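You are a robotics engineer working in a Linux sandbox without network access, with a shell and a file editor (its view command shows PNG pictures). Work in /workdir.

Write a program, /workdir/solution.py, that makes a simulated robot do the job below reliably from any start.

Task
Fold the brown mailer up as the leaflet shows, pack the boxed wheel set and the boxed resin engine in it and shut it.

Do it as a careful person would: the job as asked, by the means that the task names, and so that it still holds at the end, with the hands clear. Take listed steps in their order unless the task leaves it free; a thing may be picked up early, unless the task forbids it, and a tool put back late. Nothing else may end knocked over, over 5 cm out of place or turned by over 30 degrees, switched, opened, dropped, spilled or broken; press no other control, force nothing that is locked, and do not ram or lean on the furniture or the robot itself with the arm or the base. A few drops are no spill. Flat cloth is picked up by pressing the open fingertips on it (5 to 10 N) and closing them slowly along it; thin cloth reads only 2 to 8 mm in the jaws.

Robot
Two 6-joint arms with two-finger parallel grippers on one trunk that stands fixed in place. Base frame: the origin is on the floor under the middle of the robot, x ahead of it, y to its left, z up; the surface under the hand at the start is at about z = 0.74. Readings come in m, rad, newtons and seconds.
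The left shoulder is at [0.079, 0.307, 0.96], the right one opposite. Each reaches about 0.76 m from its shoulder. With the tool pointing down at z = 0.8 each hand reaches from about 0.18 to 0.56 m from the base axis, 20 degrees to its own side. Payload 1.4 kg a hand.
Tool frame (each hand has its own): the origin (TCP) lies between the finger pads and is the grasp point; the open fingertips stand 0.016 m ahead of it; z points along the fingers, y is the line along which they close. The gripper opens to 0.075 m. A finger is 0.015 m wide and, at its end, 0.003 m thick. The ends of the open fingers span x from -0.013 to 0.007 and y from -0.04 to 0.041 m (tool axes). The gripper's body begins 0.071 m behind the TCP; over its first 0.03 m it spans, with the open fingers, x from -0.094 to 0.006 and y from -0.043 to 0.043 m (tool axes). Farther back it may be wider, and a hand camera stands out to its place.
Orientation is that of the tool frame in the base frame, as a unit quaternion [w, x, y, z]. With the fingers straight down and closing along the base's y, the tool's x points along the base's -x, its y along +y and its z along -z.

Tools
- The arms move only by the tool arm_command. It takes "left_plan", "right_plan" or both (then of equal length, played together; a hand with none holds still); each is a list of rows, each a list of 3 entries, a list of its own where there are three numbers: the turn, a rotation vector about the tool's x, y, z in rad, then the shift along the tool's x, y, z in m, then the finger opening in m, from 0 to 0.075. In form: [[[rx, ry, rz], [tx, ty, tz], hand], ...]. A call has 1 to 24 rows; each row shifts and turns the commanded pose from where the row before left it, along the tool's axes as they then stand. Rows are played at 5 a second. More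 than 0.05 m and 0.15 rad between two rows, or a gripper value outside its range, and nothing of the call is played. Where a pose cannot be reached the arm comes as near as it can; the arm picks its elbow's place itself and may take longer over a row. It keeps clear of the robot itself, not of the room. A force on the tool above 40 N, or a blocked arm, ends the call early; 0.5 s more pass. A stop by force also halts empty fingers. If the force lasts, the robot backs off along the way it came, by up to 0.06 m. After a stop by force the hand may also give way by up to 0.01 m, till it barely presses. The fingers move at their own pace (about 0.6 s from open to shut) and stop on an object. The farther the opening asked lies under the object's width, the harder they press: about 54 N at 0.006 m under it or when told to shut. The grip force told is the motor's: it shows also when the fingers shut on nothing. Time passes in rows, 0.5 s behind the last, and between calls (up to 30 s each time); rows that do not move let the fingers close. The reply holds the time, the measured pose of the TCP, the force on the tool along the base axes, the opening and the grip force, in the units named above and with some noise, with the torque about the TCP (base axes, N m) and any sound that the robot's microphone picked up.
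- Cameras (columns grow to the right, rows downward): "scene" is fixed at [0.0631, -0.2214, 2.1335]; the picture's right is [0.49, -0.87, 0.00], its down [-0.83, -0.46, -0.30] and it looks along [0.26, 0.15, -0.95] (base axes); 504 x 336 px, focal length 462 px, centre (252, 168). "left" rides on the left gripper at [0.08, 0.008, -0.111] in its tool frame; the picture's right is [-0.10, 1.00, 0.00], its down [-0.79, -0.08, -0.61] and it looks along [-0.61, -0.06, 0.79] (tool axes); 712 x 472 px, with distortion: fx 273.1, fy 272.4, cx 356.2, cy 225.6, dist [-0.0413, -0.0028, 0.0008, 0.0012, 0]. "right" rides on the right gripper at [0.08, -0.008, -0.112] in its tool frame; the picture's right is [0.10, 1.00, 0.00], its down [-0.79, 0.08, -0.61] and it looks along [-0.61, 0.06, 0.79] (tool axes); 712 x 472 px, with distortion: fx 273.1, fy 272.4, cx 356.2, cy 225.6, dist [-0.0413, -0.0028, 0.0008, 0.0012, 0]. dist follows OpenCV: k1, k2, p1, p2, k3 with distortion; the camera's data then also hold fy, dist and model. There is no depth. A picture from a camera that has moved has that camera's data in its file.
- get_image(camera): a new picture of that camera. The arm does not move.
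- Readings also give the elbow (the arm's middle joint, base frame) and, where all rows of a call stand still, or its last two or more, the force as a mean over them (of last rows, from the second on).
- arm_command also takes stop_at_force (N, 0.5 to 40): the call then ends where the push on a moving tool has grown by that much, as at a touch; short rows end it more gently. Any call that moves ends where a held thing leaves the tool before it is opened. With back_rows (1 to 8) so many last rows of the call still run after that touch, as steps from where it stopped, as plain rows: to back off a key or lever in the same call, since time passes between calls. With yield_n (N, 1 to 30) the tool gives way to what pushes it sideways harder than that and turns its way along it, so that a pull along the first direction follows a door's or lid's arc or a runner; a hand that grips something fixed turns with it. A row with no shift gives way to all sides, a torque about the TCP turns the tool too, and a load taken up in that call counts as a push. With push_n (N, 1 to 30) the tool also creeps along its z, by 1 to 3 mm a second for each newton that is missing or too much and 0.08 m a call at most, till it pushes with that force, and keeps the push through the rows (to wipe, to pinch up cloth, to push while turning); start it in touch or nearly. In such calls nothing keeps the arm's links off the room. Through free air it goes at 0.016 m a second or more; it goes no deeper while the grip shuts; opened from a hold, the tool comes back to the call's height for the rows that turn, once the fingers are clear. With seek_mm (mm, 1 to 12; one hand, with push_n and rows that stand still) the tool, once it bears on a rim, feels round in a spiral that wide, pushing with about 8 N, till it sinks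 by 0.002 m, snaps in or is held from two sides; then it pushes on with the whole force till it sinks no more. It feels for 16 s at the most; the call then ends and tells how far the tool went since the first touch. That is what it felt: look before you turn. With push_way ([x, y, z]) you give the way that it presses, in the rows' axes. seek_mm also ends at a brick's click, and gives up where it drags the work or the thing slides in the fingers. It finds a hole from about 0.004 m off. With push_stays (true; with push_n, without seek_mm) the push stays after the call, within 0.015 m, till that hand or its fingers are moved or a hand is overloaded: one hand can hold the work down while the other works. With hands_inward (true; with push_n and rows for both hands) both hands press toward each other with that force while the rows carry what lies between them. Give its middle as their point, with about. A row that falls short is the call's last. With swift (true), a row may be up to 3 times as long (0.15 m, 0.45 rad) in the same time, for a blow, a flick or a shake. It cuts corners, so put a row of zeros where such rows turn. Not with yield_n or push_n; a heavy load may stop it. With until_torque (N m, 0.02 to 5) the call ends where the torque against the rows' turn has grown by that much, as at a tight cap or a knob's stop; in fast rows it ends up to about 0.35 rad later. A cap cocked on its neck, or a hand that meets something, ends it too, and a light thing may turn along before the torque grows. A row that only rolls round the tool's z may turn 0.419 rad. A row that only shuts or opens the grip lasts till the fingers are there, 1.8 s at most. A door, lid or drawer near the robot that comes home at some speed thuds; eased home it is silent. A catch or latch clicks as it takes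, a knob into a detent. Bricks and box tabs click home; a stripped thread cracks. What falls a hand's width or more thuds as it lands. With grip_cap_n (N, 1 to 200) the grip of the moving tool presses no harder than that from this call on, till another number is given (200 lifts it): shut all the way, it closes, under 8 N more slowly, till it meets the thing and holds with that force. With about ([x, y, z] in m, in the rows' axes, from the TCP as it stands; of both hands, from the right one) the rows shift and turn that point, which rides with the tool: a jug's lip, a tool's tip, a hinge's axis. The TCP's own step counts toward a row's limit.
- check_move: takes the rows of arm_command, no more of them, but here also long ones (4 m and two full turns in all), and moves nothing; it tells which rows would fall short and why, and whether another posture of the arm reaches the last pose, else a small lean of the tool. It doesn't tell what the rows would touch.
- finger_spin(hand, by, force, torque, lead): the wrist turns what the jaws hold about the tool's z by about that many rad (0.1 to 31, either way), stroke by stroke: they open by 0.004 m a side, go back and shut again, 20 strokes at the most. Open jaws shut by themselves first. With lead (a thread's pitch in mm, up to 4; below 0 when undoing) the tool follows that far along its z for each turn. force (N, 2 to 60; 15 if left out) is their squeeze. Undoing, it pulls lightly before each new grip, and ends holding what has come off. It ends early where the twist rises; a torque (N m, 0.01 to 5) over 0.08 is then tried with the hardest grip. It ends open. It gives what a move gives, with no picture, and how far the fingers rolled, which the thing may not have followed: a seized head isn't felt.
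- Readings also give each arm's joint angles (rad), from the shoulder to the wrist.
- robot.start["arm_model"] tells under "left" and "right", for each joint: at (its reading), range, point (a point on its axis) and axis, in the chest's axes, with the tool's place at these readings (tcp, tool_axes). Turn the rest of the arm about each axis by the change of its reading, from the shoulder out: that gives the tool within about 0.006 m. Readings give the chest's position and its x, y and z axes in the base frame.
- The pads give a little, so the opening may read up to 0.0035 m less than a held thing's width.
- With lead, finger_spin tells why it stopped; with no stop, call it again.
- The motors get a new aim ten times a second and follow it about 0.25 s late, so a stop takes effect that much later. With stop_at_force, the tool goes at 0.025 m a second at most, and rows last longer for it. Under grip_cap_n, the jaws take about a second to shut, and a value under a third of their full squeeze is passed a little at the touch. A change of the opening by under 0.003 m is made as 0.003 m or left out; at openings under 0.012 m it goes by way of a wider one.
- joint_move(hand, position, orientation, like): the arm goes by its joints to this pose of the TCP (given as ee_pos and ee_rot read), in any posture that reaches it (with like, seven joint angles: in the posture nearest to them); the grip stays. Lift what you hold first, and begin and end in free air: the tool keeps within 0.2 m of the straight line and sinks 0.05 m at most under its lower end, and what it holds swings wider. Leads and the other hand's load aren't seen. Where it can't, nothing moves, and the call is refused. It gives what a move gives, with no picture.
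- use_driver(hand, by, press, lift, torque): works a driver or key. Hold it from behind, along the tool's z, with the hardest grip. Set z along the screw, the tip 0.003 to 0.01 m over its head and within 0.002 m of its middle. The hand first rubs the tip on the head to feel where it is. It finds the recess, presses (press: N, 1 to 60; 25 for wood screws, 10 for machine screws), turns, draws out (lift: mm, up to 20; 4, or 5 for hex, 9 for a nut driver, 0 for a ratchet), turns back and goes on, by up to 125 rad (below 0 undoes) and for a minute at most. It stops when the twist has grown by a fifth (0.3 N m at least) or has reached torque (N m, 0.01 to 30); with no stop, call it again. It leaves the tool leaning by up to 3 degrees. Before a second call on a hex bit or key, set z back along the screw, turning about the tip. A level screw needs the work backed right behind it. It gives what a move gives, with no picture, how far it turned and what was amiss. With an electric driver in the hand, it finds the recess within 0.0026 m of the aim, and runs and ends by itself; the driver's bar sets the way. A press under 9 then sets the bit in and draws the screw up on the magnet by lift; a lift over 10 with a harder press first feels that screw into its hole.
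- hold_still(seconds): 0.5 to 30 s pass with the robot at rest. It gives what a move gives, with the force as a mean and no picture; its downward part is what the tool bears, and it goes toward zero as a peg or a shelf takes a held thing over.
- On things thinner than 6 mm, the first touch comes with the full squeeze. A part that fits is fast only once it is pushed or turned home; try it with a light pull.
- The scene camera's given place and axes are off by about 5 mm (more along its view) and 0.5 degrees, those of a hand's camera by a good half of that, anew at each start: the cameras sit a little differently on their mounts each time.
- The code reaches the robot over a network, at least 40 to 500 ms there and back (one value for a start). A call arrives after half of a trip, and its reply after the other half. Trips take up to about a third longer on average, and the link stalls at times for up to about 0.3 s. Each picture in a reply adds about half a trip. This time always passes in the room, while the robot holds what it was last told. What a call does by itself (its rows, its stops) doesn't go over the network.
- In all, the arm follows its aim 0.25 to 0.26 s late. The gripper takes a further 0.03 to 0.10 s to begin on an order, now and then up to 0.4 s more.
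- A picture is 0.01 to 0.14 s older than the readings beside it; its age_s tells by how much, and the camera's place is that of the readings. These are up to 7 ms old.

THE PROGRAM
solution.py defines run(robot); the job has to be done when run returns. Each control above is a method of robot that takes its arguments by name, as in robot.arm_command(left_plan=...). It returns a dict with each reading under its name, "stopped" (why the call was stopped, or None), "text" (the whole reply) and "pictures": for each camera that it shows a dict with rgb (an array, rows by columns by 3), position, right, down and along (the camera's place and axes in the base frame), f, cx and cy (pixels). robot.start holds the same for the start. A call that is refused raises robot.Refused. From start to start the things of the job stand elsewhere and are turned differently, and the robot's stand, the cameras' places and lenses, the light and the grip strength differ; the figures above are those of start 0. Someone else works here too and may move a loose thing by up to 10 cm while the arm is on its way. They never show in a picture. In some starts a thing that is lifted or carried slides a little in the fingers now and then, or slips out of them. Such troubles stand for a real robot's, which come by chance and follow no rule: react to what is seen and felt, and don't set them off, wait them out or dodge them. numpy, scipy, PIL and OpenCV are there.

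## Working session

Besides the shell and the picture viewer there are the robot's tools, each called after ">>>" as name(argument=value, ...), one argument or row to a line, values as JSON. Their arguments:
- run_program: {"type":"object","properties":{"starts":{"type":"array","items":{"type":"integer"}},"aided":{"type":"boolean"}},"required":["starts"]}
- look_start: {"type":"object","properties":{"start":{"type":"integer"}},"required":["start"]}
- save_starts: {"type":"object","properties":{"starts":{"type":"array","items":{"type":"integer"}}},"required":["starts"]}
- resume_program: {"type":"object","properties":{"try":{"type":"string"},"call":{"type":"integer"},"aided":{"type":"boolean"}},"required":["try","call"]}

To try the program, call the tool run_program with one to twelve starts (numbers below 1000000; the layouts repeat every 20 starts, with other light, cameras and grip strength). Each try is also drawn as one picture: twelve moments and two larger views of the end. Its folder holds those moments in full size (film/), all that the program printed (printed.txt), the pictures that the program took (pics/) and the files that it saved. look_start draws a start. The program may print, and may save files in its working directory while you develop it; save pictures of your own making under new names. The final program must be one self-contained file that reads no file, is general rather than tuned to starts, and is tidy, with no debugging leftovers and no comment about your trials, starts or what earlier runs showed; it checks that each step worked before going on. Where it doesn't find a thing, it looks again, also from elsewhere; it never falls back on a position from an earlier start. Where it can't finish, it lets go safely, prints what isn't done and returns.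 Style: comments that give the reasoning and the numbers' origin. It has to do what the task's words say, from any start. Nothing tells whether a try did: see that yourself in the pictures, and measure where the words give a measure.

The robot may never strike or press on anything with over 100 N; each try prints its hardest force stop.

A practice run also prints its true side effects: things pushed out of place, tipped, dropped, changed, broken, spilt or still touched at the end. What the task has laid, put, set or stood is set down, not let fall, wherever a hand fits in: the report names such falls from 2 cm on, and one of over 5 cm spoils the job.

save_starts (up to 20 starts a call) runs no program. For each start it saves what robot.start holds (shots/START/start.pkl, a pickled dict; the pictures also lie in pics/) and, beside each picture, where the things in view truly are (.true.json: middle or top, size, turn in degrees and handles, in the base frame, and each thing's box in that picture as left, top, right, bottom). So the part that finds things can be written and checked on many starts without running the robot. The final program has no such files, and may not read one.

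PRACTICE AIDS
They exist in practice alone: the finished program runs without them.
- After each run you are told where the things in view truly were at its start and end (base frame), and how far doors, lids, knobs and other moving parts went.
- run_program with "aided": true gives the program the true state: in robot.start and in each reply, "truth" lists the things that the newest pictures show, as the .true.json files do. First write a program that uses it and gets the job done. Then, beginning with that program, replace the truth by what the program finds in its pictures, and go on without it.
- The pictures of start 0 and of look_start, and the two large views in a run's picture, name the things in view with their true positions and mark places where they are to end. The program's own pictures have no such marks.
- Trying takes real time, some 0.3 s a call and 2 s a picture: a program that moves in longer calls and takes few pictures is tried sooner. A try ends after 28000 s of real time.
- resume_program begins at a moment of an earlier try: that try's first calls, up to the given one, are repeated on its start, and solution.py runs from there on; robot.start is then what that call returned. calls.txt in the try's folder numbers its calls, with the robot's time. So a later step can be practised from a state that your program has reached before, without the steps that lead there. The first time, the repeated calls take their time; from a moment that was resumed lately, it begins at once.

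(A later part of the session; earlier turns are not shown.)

```bash
cd /workdir && cat src/e_fold.py
```

```text
    def glide(self, **paths):
        self.rig.move(step=0.03, **paths)

    def press(self, hand, point, R, force, opening=75, finger=0, above=60):
        """Come down on the card and bear on it."""
        self.glide(**{hand: [self.at(hand, (*point, z), R, opening, finger) for z in (above, 14)]})
        self.rig.move(step=0.005, rest=1, **{hand: [self.at(hand, (*point, 1), R, opening, finger, (0, 0, -f)) for f in (0, force)]})

    def lift(self, *hands, by=0.06):
        rig = self.rig
        free = {h: Pose(*rig.pose(h)[:2], rig.aim[h].opening) for h in hands}
        rig.move(step=0.02, **{h: [pose._replace(p=pose.p + [0, 0, z]) for z in (0.004, by)] for h, pose in free.items()})

    def anchor(self, hand, y=57):
        self.press(hand, (-12, y), pointing(0, 21), 15, 30, above=130)

    def shove(self, **ends):
        """Slide what the fingertips bear on along the table; its friction takes about 0.4 of their load."""
        rig = self.rig
        rig.move(step=0.012, rest=2, **{h: end._replace(push=end.push - 0.4 * end.push[2] * unit((end.p - rig.aim[h].p) * [1, 1, 0]))
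                                        for h, end in ends.items()})

    def drag(self, x):
        """Slide and turn the mailer with a hand on each of its flat sides."""
        def poses(z, force=0):
            return {h: self.at(h, (10, 130, z), pointing(-97 - SIDE[h] * np.degrees(self.mailer.state[2]), 28), 4, 0, (0, 0, -force))
                    for h in HANDS}

        self.glide(**poses(90))
        self.glide(**poses(14))
        for force in (0, 7):
            self.rig.move(step=0.005, **poses(1, force))
        self.mailer.state[:3] = x, 0, 0
        self.shove(**poses(1, 7))
        self.lift(*HANDS, by=0.09)

    def centre(self, near, far):
        """Bring the mailer square before the robot, between `near` and `far` m ahead."""
        def there():
            x, y, yaw = self.mailer.state[:3]
            return near < x < far and abs(y) < 0.022 and abs(yaw) < np.radians(4)

        self.step("bring the mailer within reach", there, self.drag, (near + far) / 2, tries=4)

    def tip_up(self, hand, point, outward, R, width, lean=48):
        """Bear on the card at `point` beside a crease, pinch the panel's far edge, about `width` away, and tip it up.

        Returns the width of the pinch: a panel that already stands steeply slides up the closing finger."""
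        rig = self.rig
        outward = np.array([*outward, 0])
        finger = -np.sign(R[:, 1] @ outward)

        def pose(degrees, opening, force, z=1, shared=False, under=0):
            p = self.at(hand, (*point, z), turn(np.cross(outward, [0, 0, 1]) * np.radians(degrees)) @ R, opening, finger, (0, 0, -force))
            return p._replace(opening=max(opening - under, 0) * MM, contact=p.contact * [1, 0.6 if shared else 1, 1])

        self.glide(**{hand: [pose(-2, 75, 0, z) for z in (70, 15)]})
        rig.move(step=0.004, rest=1, **{hand: [pose(-2, 75, 0), pose(-2, 75, 15, shared=True)]})
        while True:
            rig.move(step=0.005, rest=3, squeeze=9, **{hand: pose(-2, width, 15, shared=True, under=8)})
            felt = rig.pose(hand).opening / MM
            if width <= 10 or rig.reading[hand + "_grasp_force"] > 5 and felt > width - 6:
                break
            width = max(10, width - (8 if width > 45 else 16))
        rig.move(step=0.001, **{hand: pose(1, felt, 15, under=10)})
        while lean > 10 and not rig.reaches(hand, pose(lean + 2, felt, 15)):
            lean -= 3
        rig.move(step=0.008, rest=15 if felt < 25 else 3, **{hand: pose(lean, felt, 15, under=12)})
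        rig.move(step=0.01, squeeze=200, **{hand: [pose(lean / 2, max(felt, 20), 12), pose(0, 75, 6)]})
        self.lift(hand, by=0.07)
        return felt

    def ratchet(self, hand, points, outward, R, width):
        """Tip a panel up, a stroke for each of `points`, till it stands between the shut fingers."""
        self.aside(OTHER[hand])
        for point in points:
            width = self.tip_up(hand, point, outward, R, width)
            if width < 25:
                break

    def take(self, hand, panel, point, R, opening=30, away=0.04, rise=0.05):
        """Slide the open fingers over a panel and grip it by its faces."""
        rig = self.rig
        pose = self.on(hand, panel, (*point, 0), R, opening)
        near = pose._replace(p=pose.p - away * pose.R[:, 2])
        self.glide(**{hand: [near._replace(p=near.p + [0, 0, rise]), near]})
        rig.move(step=0.008, **{hand: pose})
        rig.move(step=0.005, rest=2, squeeze=200, **{hand: pose._replace(opening=0)})

    def bend(self, hand, panel, point, R, stages, down=5, inward=0, rest=1):
        """Lead a gripped panel through the given fold angles, bearing down so that the bottom stays on the table."""
        path = []
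        for folds in stages:
            change = self.mailer.folded(hand, **folds).state - self.mailer.state
            count = 1 + int(np.degrees(np.abs(change).max()) / 15)
            for _ in range(count):
                self.mailer = self.mailer.moved(change / count)
                path.append(self.on(hand, panel, (*point, 0), R, push=(0, -inward, -down)))
        self.rig.move(step=0.01, rest=rest, **{hand: path})

    def leave(self, hand, away=0.04, opening=0.03):
        """Open and draw back along the fingers, then up."""
        rig = self.rig
        pose = Pose(*rig.pose(hand)[:2], opening)
        rig.move(step=0.008, rest=1, **{hand: pose})
        pose = pose._replace(p=pose.p - away * pose.R[:, 2])
        rig.move(step=0.015, **{hand: [pose, pose._replace(p=pose.p + [0, 0, 0.05])]})

    def expect(self, hand, **folds):
        self.mailer = self.mailer.folded(hand, **folds)

    def tip_ear(self, hand):
        self.ratchet(hand, [(82, 80)] * 6, (0, 1), pointing(0, 27), 63)
        self.expect(hand, back_ear=60)

    def start_back(self, hand):
        self.aside(OTHER[hand])
        self.expect(hand, back_ear=min(60, self.mailer[hand + " back ear"]))
        stages = [dict(back=30, back_ear=58), dict(back=55, back_ear=48), dict(back=78, back_ear=28)]
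        grips = [("back ear", (84, 121), edgewise(azimuth, -1)) for azimuth in range(-100, -136, -7)]
        grip = max(grips, key=lambda g: self.rig.ease(hand, [self.on(hand, g[0], (*g[1], 0), g[2], **folds) for folds in [{}] + stages]))
        self.take(hand, *grip, 40, 0.03, 0.03)
        self.bend(hand, *grip, stages, rest=8)
        self.bend(hand, *grip, [dict(back=36, back_ear=60)], down=2)
        self.leave(hand)

    def hook_side(self, hand):
        self.ratchet(hand, [(-3, 158)] * 2, (0, 1), pointing(0, 20), 68)
        self.expect(hand, inner=20)

    def raise_front(self, hand):
        self.ratchet(hand, [(-49, 55)] + [(-45, 55)] * 5, (-1, 0), pointing(-90, 28), 71)
        self.expect(hand, front=75)

    def fold_front_ear(self, hand):
        self.press(OTHER[hand], (0, 150), pointing(-90, 30), 15, above=110)
        self.expect(hand, front_ear=max(18, self.mailer[hand + " front ear"]))
        grip = "front ear", (-93, 113), edgewise(-10, -1)
        self.take(hand, *grip, 50)
        self.bend(hand, *grip, [dict(front=86, front_ear=40), dict(front_ear=116)], rest=15)
        self.bend(hand, *grip, [dict(front_ear=75)], down=2)
        self.leave(hand, opening=0.04)
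        self.lift(OTHER[hand])
        self.expect(hand, front=76, front_ear=65)

    def raise_back(self, hand):
        self.press(OTHER[hand], (0, 185), pointing(-90, 38), 15, above=110)
        grip = "back ear", (91, 129), edgewise(-123, -1)
        self.take(hand, *grip, 26)
        self.bend(hand, *grip, [dict(back=a, back_ear=b) for a, b in ((55, 55), (80, 25), (90, 0), (115, -4), (140, -10))], down=8, rest=25)
        self.bend(hand, *grip, [dict(back=90, back_ear=0)])
        self.finish_back_ear(hand, grip)

    def fold_back_ear(self, hand):
        self.press(OTHER[hand], (-12, 150), pointing(-90, 35), 15, 60, above=110)
        self.expect(hand, back_ear=max(20, self.mailer[hand + " back ear"]))
        grip = "back ear", (91, 127), edgewise(-120, -1)
        self.take(hand, *grip, 52)
        self.finish_back_ear(hand, grip)

    def finish_back_ear(self, hand, grip):
        self.bend(hand, *grip, [dict(back=86, back_ear=60), dict(back_ear=116)], rest=15)
        self.bend(hand, *grip, [dict(back_ear=66)], down=2)
        self.leave(hand, 0.005, 0.024)
        self.lift(OTHER[hand])
        self.expect(hand, back=77)

    def raise_side(self, hand):
        rig = self.rig
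        self.aside(hand)
        self.anchor(OTHER[hand])
        grip = ("inner", (-15, 190), edgewise(-68, -1))
        under = [self.at(hand, (-15, y, z), rot("x", 35) @ grip[2], 30, 1) for y, z in ((245, 80), (245, 14), (240, 8), (192, 8))]
        self.glide(**{hand: under[:2]})
        self.mailer = self.mailer.folded(hand, outer=6, top=2, inner=33)
        rig.move(step=0.008, rest=2, squeeze=200, **{hand: under[2:] + [self.on(hand, "inner", (-15, 190, 0), grip[2], w) for w in (16, 0)]})
        self.bend(hand, *grip, [dict(outer=30, top=4, inner=45), dict(outer=102, top=0, inner=-2)], down=0, inward=2.5, rest=12)
        self.bend(hand, *grip, [dict(outer=55, top=1, inner=18)], down=0)
        self.leave(hand, 0.04, 0.05)
        self.lift(OTHER[hand], by=0.12)
        self.expect(hand, outer=46, inner=21)

    def pinching(self, hand, outer, top, inner, force=0):
        folds = dict(outer=outer, top=top, inner=inner)
        tip = self.place(hand, "inner", (-5, 197, -1.4), **folds)
        _, across, up = (self.place(hand, "outer", (-5, 124, -1.4), **folds) - tip) * [1, 1, -1]
        lean = min(57, np.degrees(np.arctan2(up, across)))
        pose = self.at(hand, tip, rot("x", -lean) @ pointing(0, 24), np.hypot(up, across), -1, (0, -force, 0))
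        return pose._replace(contact=pose.contact * [1, 0, 1])

    def meet_side(self, hand):
        now = [self.mailer[f"{hand} {name}"] for name in ("outer", "top", "inner")]
        pose, out = self.pinching(hand, *now), self.mailer.axes[:, 1] * SIDE[hand]
        self.glide(**{hand: [pose._replace(p=pose.p + 0.05 * out + [0, 0, 0.05]), pose._replace(p=pose.p + 0.03 * out)]})
        return pose

    def overbend_side(self, hand):
        self.aside(hand)
        self.anchor(OTHER[hand], 62)
        path = [self.pinching(hand, *a) for a in ((70, 3, 28), (95, 4, 32, 1), (112, 4, 32, 2), (123, 4, 32, 2.5))]
        self.rig.move(step=0.012, rest=12, **{hand: [self.meet_side(hand)] + path})
        pose, out = self.pinching(hand, 65, 2, 20), self.mailer.axes[:, 1] * SIDE[hand]
        self.rig.move(step=0.015, **{hand: [self.pinching(hand, 95, 3, 22), pose, pose._replace(p=pose.p + 0.05 * out + [0, 0, 0.03])]})
        self.lift(OTHER[hand], by=0.14)
        self.expect(hand, outer=59, front_ear=78, back_ear=78, front=63, back=58)

    def erect(self, hand, wall):
        grip = {"front": ("front ear", (-90, 122), edgewise(-8, -1)), "back": ("back ear", (90, 127), edgewise(-130, -1))}[wall]
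        self.take(hand, *grip, 26, 0.045)
        self.bend(hand, *grip, [{wall: 90, wall + "_ear": 90}], down=5)

    def seat(self, hand):
        rig, other = self.rig, OTHER[hand]
        R = rot("x", -48) @ pointing(0, 24)

        def prop(y, z, opening, down=0):
            return self.at(other, (-3, -y, z), R, opening, 1, (0, 0, -down))

        def ridge(z, force=0, inward=0):
            return self.at(hand, (-24, wall - 3, z), toward(20, 1, 190), 1, 0, (0, -inward, -force))

        wall = self.tip(hand)[1]
        self.glide(**{other: [prop(-30, 150, 15), prop(20, 70, 15)]})
        rig.move(step=0.01, **{other: [prop(wall - 40, 20, 15), prop(wall - 22, 10, 15)]})
        rig.move(step=0.004, rest=1, **{other: [prop(wall - 22, 4, 15), prop(wall - 22, 4, 15, 10)]})
        foot, wall = wall - 22, self.tip(hand)[1]
        opening = (wall - 4.5 + self.tip(other, 1)[1]) / np.cos(np.radians(48))
        rig.move(step=0.004, rest=2, **{other: prop(foot, 4, opening, 10)})
        rig.move(step=0.01, **{hand: [self.at(hand, (-5, wall + 1, z), pointing(0, 24), 18) for z in (39, 39, 39, 85)] + [ridge(85)]})
        rig.move(step=0.004, rest=2, **{hand: [ridge(69), ridge(67, 10)]})
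        for extra, force in ((3.2, 24), (3.2, 28), (6.4, 8), (6.4, 26), (6.4, 31)):
            rig.move(step=0.004, rest=1, **{other: prop(foot, 4, opening + extra, 10)})
            rig.move(step=0.004, rest=4, **{hand: ridge(65, force)})
            if "click" in rig.reading.get("heard", ""):
                break
        rig.move(step=0.004, rest=6, **{hand: ridge(65, 27)})
        self.lift(hand)
        rig.move(step=0.006, **{other: [prop(foot, 4, 12, 10), prop(foot, 8, 12)]})
        self.glide(**{other: [prop(50, 20, 12), prop(20, 70, 12), prop(-30, 150, 12)]})

    def tip(self, hand, finger=0):
        """Where a fingertip is, in the terms of `at`."""
        p, R, opening, *_ = self.rig.pose(hand)
        tip = p + R @ [4 * MM, finger * SIDE[hand] * opening / 2, 16 * MM]
        return (tip - self.mailer.origin) @ self.mailer.axes * [1, SIDE[hand], 1] / MM

    def roll(self, hand, first):
        rig, other = self.rig, OTHER[hand]
        self.aside(hand)
        self.anchor(other, 57 if first else 42)
        path = [self.meet_side(hand)] + [self.pinching(hand, *a) for a in ((75, 4, 32), (87, 6, 45), (87, 8, 65), (87, 9, 80))]
        rig.move(step=0.009, rest=2, **{hand: path})
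        self.expect(hand, outer=88, top=9, inner=72, front_ear=88, back_ear=88)
        self.lift(other, by=0.13)
        self.survey(other)
        if first:
            self.erect(other, "front")
            self.leave(other, 0.03, 0.026)
            self.survey(other)
            self.erect(other, "back")
        rig.move(step=0.006, **{hand: [self.pinching(hand, *a) for a in ((90, 10, 102), (90, 13, 116), (90, 20, 128), (90, 35, 130))]})
        if first:
            rig.move(step=0.004, rest=3, **{hand: self.at(hand, (-5, 88, 38), rot("x", -9) @ pointing(0, 24), 0, 0, (0, 0, -3))})
            self.leave(other, 0.02, 0.026)
        rig.move(step=0.004, rest=5, **{hand: self.at(hand, (-5, 89, 38), pointing(0, 24), 0, 0, (0, 0, -3))})
        self.expect(hand, outer=90, top=57, inner=123, front=88, back=88)
        if rig.pose(hand).opening > 0.013:
            raise Trouble("the inner wall jams")
        self.survey(other)
        self.seat(hand)
        self.expect(hand, top=90, inner=90)

    def press_home(self, hand):
        self.aside(OTHER[hand])
        path = [self.at(hand, (-10, 86, z), toward(18, 5, 180), 2, 0, (0, 0, -f)) for z, f in ((130, 0), (82, 0), (66, 0), (65, 25))]
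        self.glide(**{hand: path[:2]})
        self.rig.move(step=0.004, rest=6, **{hand: path[2:]})
        self.lift(hand)

    def fold(self):
        def past(panel, degrees):
            return lambda: self.mailer[panel] > degrees

        self.step("raise an ear of the back wall", past("left back ear", 42), self.tip_ear, "left", ahead=self.flat)
        self.step("raise the back wall", past("back", 20), self.start_back, "left", ahead=self.flat)
        for hand in HANDS:
            self.step(f"lift the {hand} side off the table", past(hand + " inner", 12), self.hook_side, hand, ahead=(0.356, 0.39))
        self.step("raise the front wall", past("front", 64), self.raise_front, "right", ahead=(0.355, 0.388))
        for hand in HANDS:
            self.step(f"fold the {hand} front ear", past(hand + " front ear", 52), self.fold_front_ear, hand, ahead=(0.36, 0.43))
        self.step("stand the back wall up", past("back", 66), self.raise_back, "left", ahead=(0.38, 0.41))
        for hand in HANDS:
            self.step(f"fold the {hand} back ear", past(hand + " back ear", 52), self.fold_back_ear, hand, ahead=(0.375, 0.415))
        if self.mailer["right outer"] < 20:
            self.centre(0.385, 0.41)
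        for hand in HANDS[::-1]:
            self.step(f"raise the {hand} side", past(hand + " outer", 35), self.raise_side, hand)
        self.step("bend the right side in", past("right outer", 53), self.overbend_side, "right")
        for hand in HANDS:
            self.step(f"roll the {hand} side over the ears", past(hand + " top", 72), self.roll, hand, hand == "left")
        for hand in HANDS[::-1]:
            self.press_home(hand)
        self.survey()
```

```bash
cd /workdir && cat src/f_pack.py src/g_lid.py && cat dev/x1.py dev/harness.py
```

```text
    def room(self, point):
        """Distance on the table from a point to the mailer as seen from above."""
        Rs, ts = self.mailer.frames()
        marks = np.einsum("nij,nj->ni", Rs[MARK_PANEL], MARK_AT) + ts[MARK_PANEL]
        return np.linalg.norm((marks - point)[:, :2], axis=1).min()

    def slide(self, item):
        """Bear on an item and slide it to a free place beside the work, where a hand can take it whichever way it lies."""
        rig = self.rig
        hand = "left" if item.origin[1] > self.mailer.state[1] else "right"
        places = [np.array([x, SIDE[hand] * 0.345, TABLE]) for x in np.arange(0.45, 0.54, 0.01)]
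        goal = max(places, key=lambda place: min(self.room(place), 0.08))
        corner = np.array([item.origin[0], *goal[1:]])

        def pose(place, z, force=0):
            return self.at(hand, (0, 0, z), pointing(0, tilt), 20, 0, (0, 0, -force), item._replace(origin=place, yaw=0))

        for tilt in range(20, 41, 5):
            if rig.ease(hand, [pose(place, z) for place in (item.origin, corner) for z in (20, 80)]) > 20:
                break
        top = item.size[2] - 2
        self.glide(**{hand: [pose(item.origin, z) for z in (90, top + 12)]})
        rig.move(step=0.005, rest=1, **{hand: [pose(item.origin, top, force) for force in (0, 5)]})
        for place in (corner, goal):
            self.shove(**{hand: pose(place, top, 5)})
        self.lift(hand, by=0.08)
        self.seen[item.name] = goal

    def make_room(self):
        for kind in ITEMS:
            for _ in range(4):
                item = self.locate(kind)
                if abs(item.origin[1]) > 0.315:
                    break
                self.slide(item)
            else:
                raise Failure(f"move the {kind.name} out of the way")

    def grip(self, hand, item, z, opening):
        return self.at(hand, (-10, 0, z), pointing(0, 22), opening, frame=item)

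    def pack(self, kind):
        rig = self.rig
        for _ in range(6):
            item = self.locate(kind)
            x, y, _ = (item.origin - self.mailer.origin) @ self.mailer.axes / MM
            if abs(x) < HALF_X and abs(y) < HALF_Y:
                return
            hand = "left" if y > 0 else "right"
            ease, item = max(((rig.ease(hand, [self.grip(hand, way, z, 75) for z in (4, 60)]), way)
                              for way in (item, item._replace(yaw=item.yaw + np.pi))), key=lambda pair: pair[0])
            if ease < 15 or abs(y) < 290:
                self.slide(item)
                continue
            self.glide(**{hand: [self.grip(hand, item, z, 75) for z in (110, 35)], OTHER[hand]: self.park(OTHER[hand])})
            rig.look(hand)
            rig.move(step=0.008, rest=1, **{hand: self.grip(hand, item, 4, 75)})
            rig.move(step=0.015, rest=7, squeeze=12, **{hand: self.grip(hand, item, 4, 0)})

            def over(x, y, z, opening=0):
                return self.at(hand, (x, y, z), pointing(0, 22), opening)

            self.glide(**{hand: [self.grip(hand, item, 18, 0), over(0, 280, 18), over(-25, 165, 18), over(-25, 150, 85), over(-20, 34, 85), over(-8, 34, 75)]})
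            rig.look(hand)
            rig.move(step=0.01, **{hand: over(-8, 34, 12)})
            rig.move(step=0.004, rest=1, **{hand: over(-8, 34, 4)})
            rig.move(step=0.015, rest=3, **{hand: over(-8, 34, 4, kind.size[1] + 8)})
            rig.move(step=0.015, squeeze=200, **{hand: over(-8, 34, 110, kind.size[1] + 8)})
            self.seen[kind.name] = over(2, 34, 0).p
            self.survey()
        raise Failure(f"pack the {kind.name}")

    def holding(self, hand, z, opening, force=0, y=50):
        return self.at(hand, (-57, y, z), pointing(-90, 54), opening, 0, (0, 0, -force))

    def hold_box(self, hand):
        """Grip the front wall and bear down; the hand leans far out, so that the lid's flap clears it."""
        self.glide(**{hand: [self.holding(hand, 100, 25, y=170), self.holding(hand, 88, 25)], OTHER[hand]: self.park(OTHER[hand])})
        self.rig.move(step=0.01, squeeze=200, rest=2, **{hand: [self.holding(hand, 51, opening) for opening in (25, 0)]})
        self.rig.move(step=0.01, **{hand: self.holding(hand, 51, 0, 9)})

    def free_box(self, hand):
        self.rig.move(step=0.015, **{hand: [self.holding(hand, *a) for a in ((51, 0), (51, 25), (51, 25), (85, 25))]})
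        self.glide(**{hand: self.holding(hand, 100, 25, y=170)})

    def crease_wing(self, hand):
        self.hold_box(OTHER[hand])
        grip = "wing", (185, 121), edgewise(-135, -1)
        self.take(hand, *grip, 40)
        self.bend(hand, *grip, [dict(wing=113, lid=-3)], down=0, rest=12)
        self.bend(hand, *grip, [dict(wing=65)], down=0)
        self.leave(hand, 0.045, 0.03)
        self.aside(hand)
        self.free_box(OTHER[hand])

    def crease_flap(self, hand):
        self.hold_box(OTHER[hand])
        grip = "flap", (262, 30), edgewise(-140, -1)
        self.take(hand, *grip, 40, rise=0)
        self.bend(hand, *grip, [dict(lid=-10, flap=50), dict(lid=-22, flap=102)], down=0, rest=12)
        self.bend(hand, *grip, [dict(lid=-5, flap=57)], down=0)
        self.leave(hand, 0.045, 0.03)
        self.aside(hand)
        self.free_box(OTHER[hand])
        self.expect(hand, lid=-2, flap=52)

    def astride(self, hand, point, tilt, opening, finger):
        """Fingers closing along x, with the one nearer to the robot (-1) or the farther one (1) at `point`."""
        R = pointing(0, tilt, -90)
        return self.at(hand, point, R, opening, finger * np.sign(R[0, 1]))

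    def pinch_flap(self, hand):
        def pose(x, z, opening, tilt=15, y=5):
            return self.astride(hand, (x, y, z), tilt, opening, -1)

        self.glide(**{hand: [pose(40, 225, 70, 28, 200), pose(42, 222, 70, 28)], OTHER[hand]: self.park(OTHER[hand])})
        path = [pose(*a) for a in ((42, 198, 70, 25), (20, 188, 70, 20), (1, 170, 70), (-1, 150, 64), (6, 133, 56), (19, 131, 22))]
        self.rig.move(step=0.007, rest=12, **{hand: path})
        self.expect(hand, lid=3, flap=83)
        self.rig.move(step=0.01, **{hand: [pose(6, 135, 60), pose(-8, 165, 70), pose(-8, 200, 70, 25)]})
        self.glide(**{hand: pose(-8, 200, 70, 25, 220)})

    def pinch_wing(self, hand):
        self.hold_box(OTHER[hand])
        R = rot("y", 90 - self.mailer["back"] - self.mailer["lid"]) @ pointing(-90, 71)
        path = [self.at(hand, self.place(hand, "lid", (163, y, ahead)), R, opening, -np.sign(R[0, 1]))
                for ahead, y, opening in ((50, 190, 60), (34, 125, 60), (36, 83, 58), (33, 64, 54), (27, 56, 44), (9, 55, 11), (36, 170, 58))]
        self.glide(**{hand: path[:2]})
        self.rig.move(step=0.007, rest=12, **{hand: path[2:6]})
        self.expect(hand, wing=91)
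        self.rig.move(step=0.01, **{hand: [path[4], path[2]]})
        self.glide(**{hand: path[6]})
        self.free_box(OTHER[hand])

    def tuck(self, hand):
        rig = self.rig

        def corner(lid, flap, tilt, wider=0, up=0, y=0):
            tip = self.place(hand, "flap", (265, y, -1.4), lid=lid, flap=flap)
            edge, hinge = (self.place(hand, "lid", (x, y, -1.4), lid=lid) - tip for x in (229, 119))
            _, across, along = pointing(0, tilt, -90).T
            other = edge + (hinge - edge) * (edge @ along) / ((edge - hinge) @ along)
            return self.astride(hand, tip + [0, 0, up], tilt, min(75, max(abs(other @ across), abs(edge @ across)) + wider), -1)

        def on_lid(lid, tilt, opening):
            return self.astride(hand, self.place(hand, "lid", (194, 0, -1.4), lid=lid), tilt, opening, 1)

        now = self.mailer["lid"], self.mailer["flap"]
        self.glide(**{hand: [corner(*now, 25, 30, 35, y) for y in (200, 0)], OTHER[hand]: self.park(OTHER[hand])})
        rig.move(step=0.006, **{hand: [corner(now[0] + a, *b) for a, *b in ((0, now[1] + 2, 22, 25), (6, 100, 16, 20), (10, 113, 12, 8), (12, 113, 12))]})
        stages = (20, 113, 12), (30, 113, 12), (40, 113, 12), (48, 114, 17), (55, 115, 23), (61, 115, 27), (66, 114, 28), (69, 112, 26)
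        rig.sweep(5, 0.006, **{hand: [corner(*stage) for stage in stages if stage[0] > now[0] + 14]})
        rig.sweep(8, 0.006, **{hand: [on_lid(*a) for a in ((73, 12, 45), (76, 10, 62), (83, 10, 62), (90, 10, 62))]})
        rig.move(step=0.005, rest=10, **{hand: on_lid(90, 10, 62)._replace(push=np.array([0, 0, -16.0]))})
        self.expect(hand, lid=90, flap=90)
        self.lift(hand, by=0.1)

    def shut(self):
        def past(panel, degrees):
            return lambda: self.mailer[panel] > degrees

        for hand in HANDS:
            self.step(f"crease the {hand} wing of the lid", past(hand + " wing", 48), self.crease_wing, hand)
        self.step("crease the tuck flap", past("flap", 42), self.crease_flap, "right")
        self.step("fold the tuck flap in", past("flap", 72), self.pinch_flap, "right")
        for hand in HANDS[::-1]:
            self.step(f"fold the {hand} wing in", past(hand + " wing", 87), self.pinch_wing, hand)
        self.step("shut the lid", past("lid", 86), self.tuck, "left")

    def prepare(self):
        self.make_room()
        Rs, ts = self.mailer.frames()
        far = (np.einsum("nij,nj->ni", Rs[MARK_PANEL], MARK_AT) + ts[MARK_PANEL])[:, 0].max()
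        self.survey()
        self.flat = tuple(np.clip(far - 0.277, 0.283, 0.345) + np.array([-0.012, 0.012]))
def experiment(job,spy):
    spy.verbose=True
    if job.mailer is None: job.calibrate(); sync(job,spy); ckpt(job,'cal')
    if not hasattr(job,'flat'): job.seen={}; job.prepare()
    if job.mailer['right top']<85: job.fold()
    if job.mailer['left wing']<20:
        for kind in ITEMS: job.note('pack'); job.pack(kind)
    job.shut()
    job.glide(**{h:job.park(h) for h in HANDS})
# ---- development harness
import pickle, base64, time, traceback
np.set_printoptions(precision=1,suppress=True,linewidth=220)
SHORT={'front wall':'F','back wall':'B','lid':'L','tuck flap':'T'}
LONG={'front wall':'front','back wall':'back','lid':'lid','tuck flap':'flap'}
for _h in HANDS:
    for _a,_b,_c in(('front ear','fe','front ear'),('back ear','be','back ear'),('outer wall','o','outer'),('wall top','t','top'),('inner wall','i','inner'),('lid wing','w','wing')):
        SHORT[_h+' '+_a]=_h[0]+_b; LONG[_h+' '+_a]=_h+' '+_c
class Spy:
    def __init__(s,robot,n=0):
        s._r=robot; s.start=robot.start; s.Refused=robot.Refused; s.n=n; s.log=[]; s.truth=robot.start.get('truth'); s.rig=None; s.job=None; s.verbose=False; s.prev={}
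    def true_mailer(s):
        return s.prev
    def changes(s):
        out=[]
        for t in s.truth or []:
            n=t['name']
            if n=='brown mailer': k,v='M',(round(t['centre'][0]*1000),round(t['centre'][1]*1000),round(t['centre'][2]*1000-741),round(t['yaw']+90),t['tilt'])
            elif n.startswith('boxed'): k,v=n[6:11],(round(t['centre'][0]*1000),round(t['centre'][1]*1000),round(t['centre'][2]*1000-749),round(t['yaw']),t['tilt'])
            elif 'now' in t and n[13:] in SHORT: k,v=SHORT[n[13:]],round(t['now'])
            else: continue
            if s.prev.get(k,0)!=v: out.append(f'{k}={v}'.replace(' ',''))
            s.prev[k]=v
        T={t['name'][13:]:t for t in s.truth or []}
        for k,wall,sg in(('B','back',1),('F','front',-1)):
            ears=[T[n] for n in T if n.endswith(wall+' ear')]
            if wall+' wall' not in T and ears and 'M' in s.prev:
                M=s.prev['M']; t=ears[0]; c=rot('z',M[3]).T@(np.array(t['centre'])*1000-[M[0],M[1],741+M[2]])
                if len(ears)>1: c2=rot('z',M[3]).T@(np.array(ears[1]['centre'])*1000-[M[0],M[1],741+M[2]])
                a=lambda c,t:np.degrees(np.arctan2(c[2],sg*c[0]-56.5)-np.arctan2(25*np.sin(np.radians(t['now'])),30))
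                v=round(a(c,t) if len(ears)<2 else (a(c,t)+a(c2,ears[1]))/2)
                if abs(v-s.prev.get(k,0))>4: out.append(f'{k}~{v}'); s.prev[k]=v
        return ' '.join(out)
    def __getattr__(s,name):
        def call(**kw):
            r=getattr(s._r,name)(**kw); s.n+=1; s.truth=r.get('truth')
            ex={k:v for k,v in r.items() if not k.startswith(('left_','right_','chest','text','time','truth','pictures','taken','stops so','stopped in')) and 'joints allow' not in k and v}
            ch=s.changes(); msg=''
            e=dict(n=s.n,name=name,r={k:v for k,v in r.items() if k!='pictures'},true=dict(s.prev))
            if name=='get_image':
                e.update(cam=kw['camera'],pic=r['pictures'][kw['camera']],reading={k:v for k,v in s.rig.reading.items() if k!='pictures'},x=s.rig.calibration.x.copy()); msg='pic '+kw['camera']
                if getattr(s.job,'mailer',None) is not None: e['state']=s.job.mailer.state.copy()
            elif 'left_ee_pos' in r and s.rig:
                s.rig.reading=r; m=getattr(s.job,'mailer',None)
                for h in HANDS:
                    if h+'_plan' in kw and m is not None:
                        p,R,g,*_=s.rig.pose(h); f=lambda v:','.join('%.0f'%x for x in v); mir=np.array([1,SIDE[h],1])
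                        tips=[m.axes.T@(p+R@[0.004,k*SIDE[h]*g/2,0.016]-m.origin)*1000*mir for k in((-1,1) if g>0.006 else (0,))]
                        msg+=' %s %s F%s%s'%(h[0].upper(),'|'.join(map(f,tips)),','.join('%.1f'%x for x in m.axes.T@s.rig.force(h)*mir),' g%.0f/%.0f'%(g*1000,r[h+'_grasp_force']) if g>0.0005 else '')
                msg=msg.replace(', ',',')
                e['poses']={h:tuple(s.rig.pose(h)) for h in HANDS}; e['cmd']=dict(s.rig.command); e['aim']={h:tuple(a) for h,a in s.rig.aim.items()}
                if m is not None: e['state']=m.state.copy()
            s.log.append(e)
            if s.verbose or ex: LOG(s.n,msg,ch,ex or '')
            return r
        return call
_lines=[]
def LOG(*a): _lines.append(' '.join(str(x) for x in a))
def ckpt(job,name):
    spy=job.rig.robot; job.rig.robot=None
    def st(o):
        if isinstance(o,(Rig,Calibration,Arm,Mailer)): return ('__obj__',type(o).__name__,st(o.__dict__))
        if isinstance(o,Pose): return tuple(o)
        if isinstance(o,dict): return {k:st(v) for k,v in o.items() if k!='pictures'}
        return o
    pickle.dump((spy.n,spy.prev,st(job.__dict__)),open(f'ck_{name}.pkl','wb')); job.rig.robot=spy
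    LOG('CKPT',name,spy.n)
def restore(o):
    if isinstance(o,tuple) and len(o)==3 and isinstance(o[0],str) and o[0]=='__obj__':
        x=object.__new__(globals()[o[1]]); x.__dict__.update(restore(o[2]))
        if o[1]=='Rig': x.__dict__.setdefault('slack',{h:np.zeros(6) for h in HANDS}); x.__dict__.setdefault('carrying',False)
        return x
    if isinstance(o,dict): return {k:restore(v) for k,v in o.items()}
    return o
def run(robot):
    if STATE:
        n,prev,d=pickle.loads(base64.b64decode(STATE)); spy=Spy(robot,n); spy.prev=prev
        job=object.__new__(Job); job.__dict__.update(restore(d)); job.rig.robot=spy; job.rig.aim={h:Pose(*a) for h,a in job.rig.aim.items()}
    else:
        spy=Spy(robot); job=Job(spy)
    spy.rig=job.rig; spy.job=job
    try: experiment(job,spy)
    except Exception as x: LOG([(f.name,f.line[:60]) for f in traceback.extract_tb(x.__traceback__)[1:]],repr(x)); print('EXC')
    ckpt(job,'end')
    pickle.dump(spy.log,open('log.pkl','wb')); open('log.txt','w').write('\n'.join(_lines)+'\n')
def thing(spy,name):
    t=[t for t in spy.truth if t['name']==name]; return t[0] if t else None
def sync(job,spy):
    m=np.array(spy.prev['M'],float); m=np.array([m[0]/1000,m[1]/1000,np.radians(m[3])])
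    if not hasattr(job,'off'): job.off=job.mailer.state[:3]-m
    job.mailer.state[:3]=m+job.off
    for k,v in SHORT.items():
        if v in spy.prev: job.mailer[LONG[k]]=spy.prev[v]
def _state(m): return ' '.join('%s=%.0f'%(SHORT[k],m[v]) for k,v in LONG.items() if abs(m[v])>2)
def _track(job,views):
    sync(job,job.rig.robot); LOG('  M',job.rig.robot.prev['M'],_state(job.mailer))
def _locate(job,kind):
    spy=job.rig.robot; k=('boxed '+kind.name)[6:11]
    job.rig.look('scene'); sync(job,spy)
    x,y,_,yaw,_=spy.prev[k]; h='left' if y>0 else 'right'
    if job.room(np.array([x/1000,y/1000,0]))>0.04:
        job.glide(**{h:job.at(h,(-15,0,110),pointing(0,35 if x>560 else 25),0,frame=kind._replace(origin=np.array([x/1000,y/1000,TABLE])))})
    job.rig.look(h); x,y,_,yaw,_=spy.prev[k]; LOG('  item',k,spy.prev[k])
    return kind._replace(origin=np.array([x/1000+job.off[0],y/1000+job.off[1],TABLE]),yaw=np.radians(yaw))
def _note(job,what): ckpt(job,str(job.rig.robot.n)); _lines[-1]='STEP %d %s t=%.0f'%(job.rig.robot.n,what,job.rig.reading['time'])
Job.note=_note
if not hasattr(Job,'track'): Job.track=_track
if not hasattr(Job,'locate'): Job.locate=_locate
```

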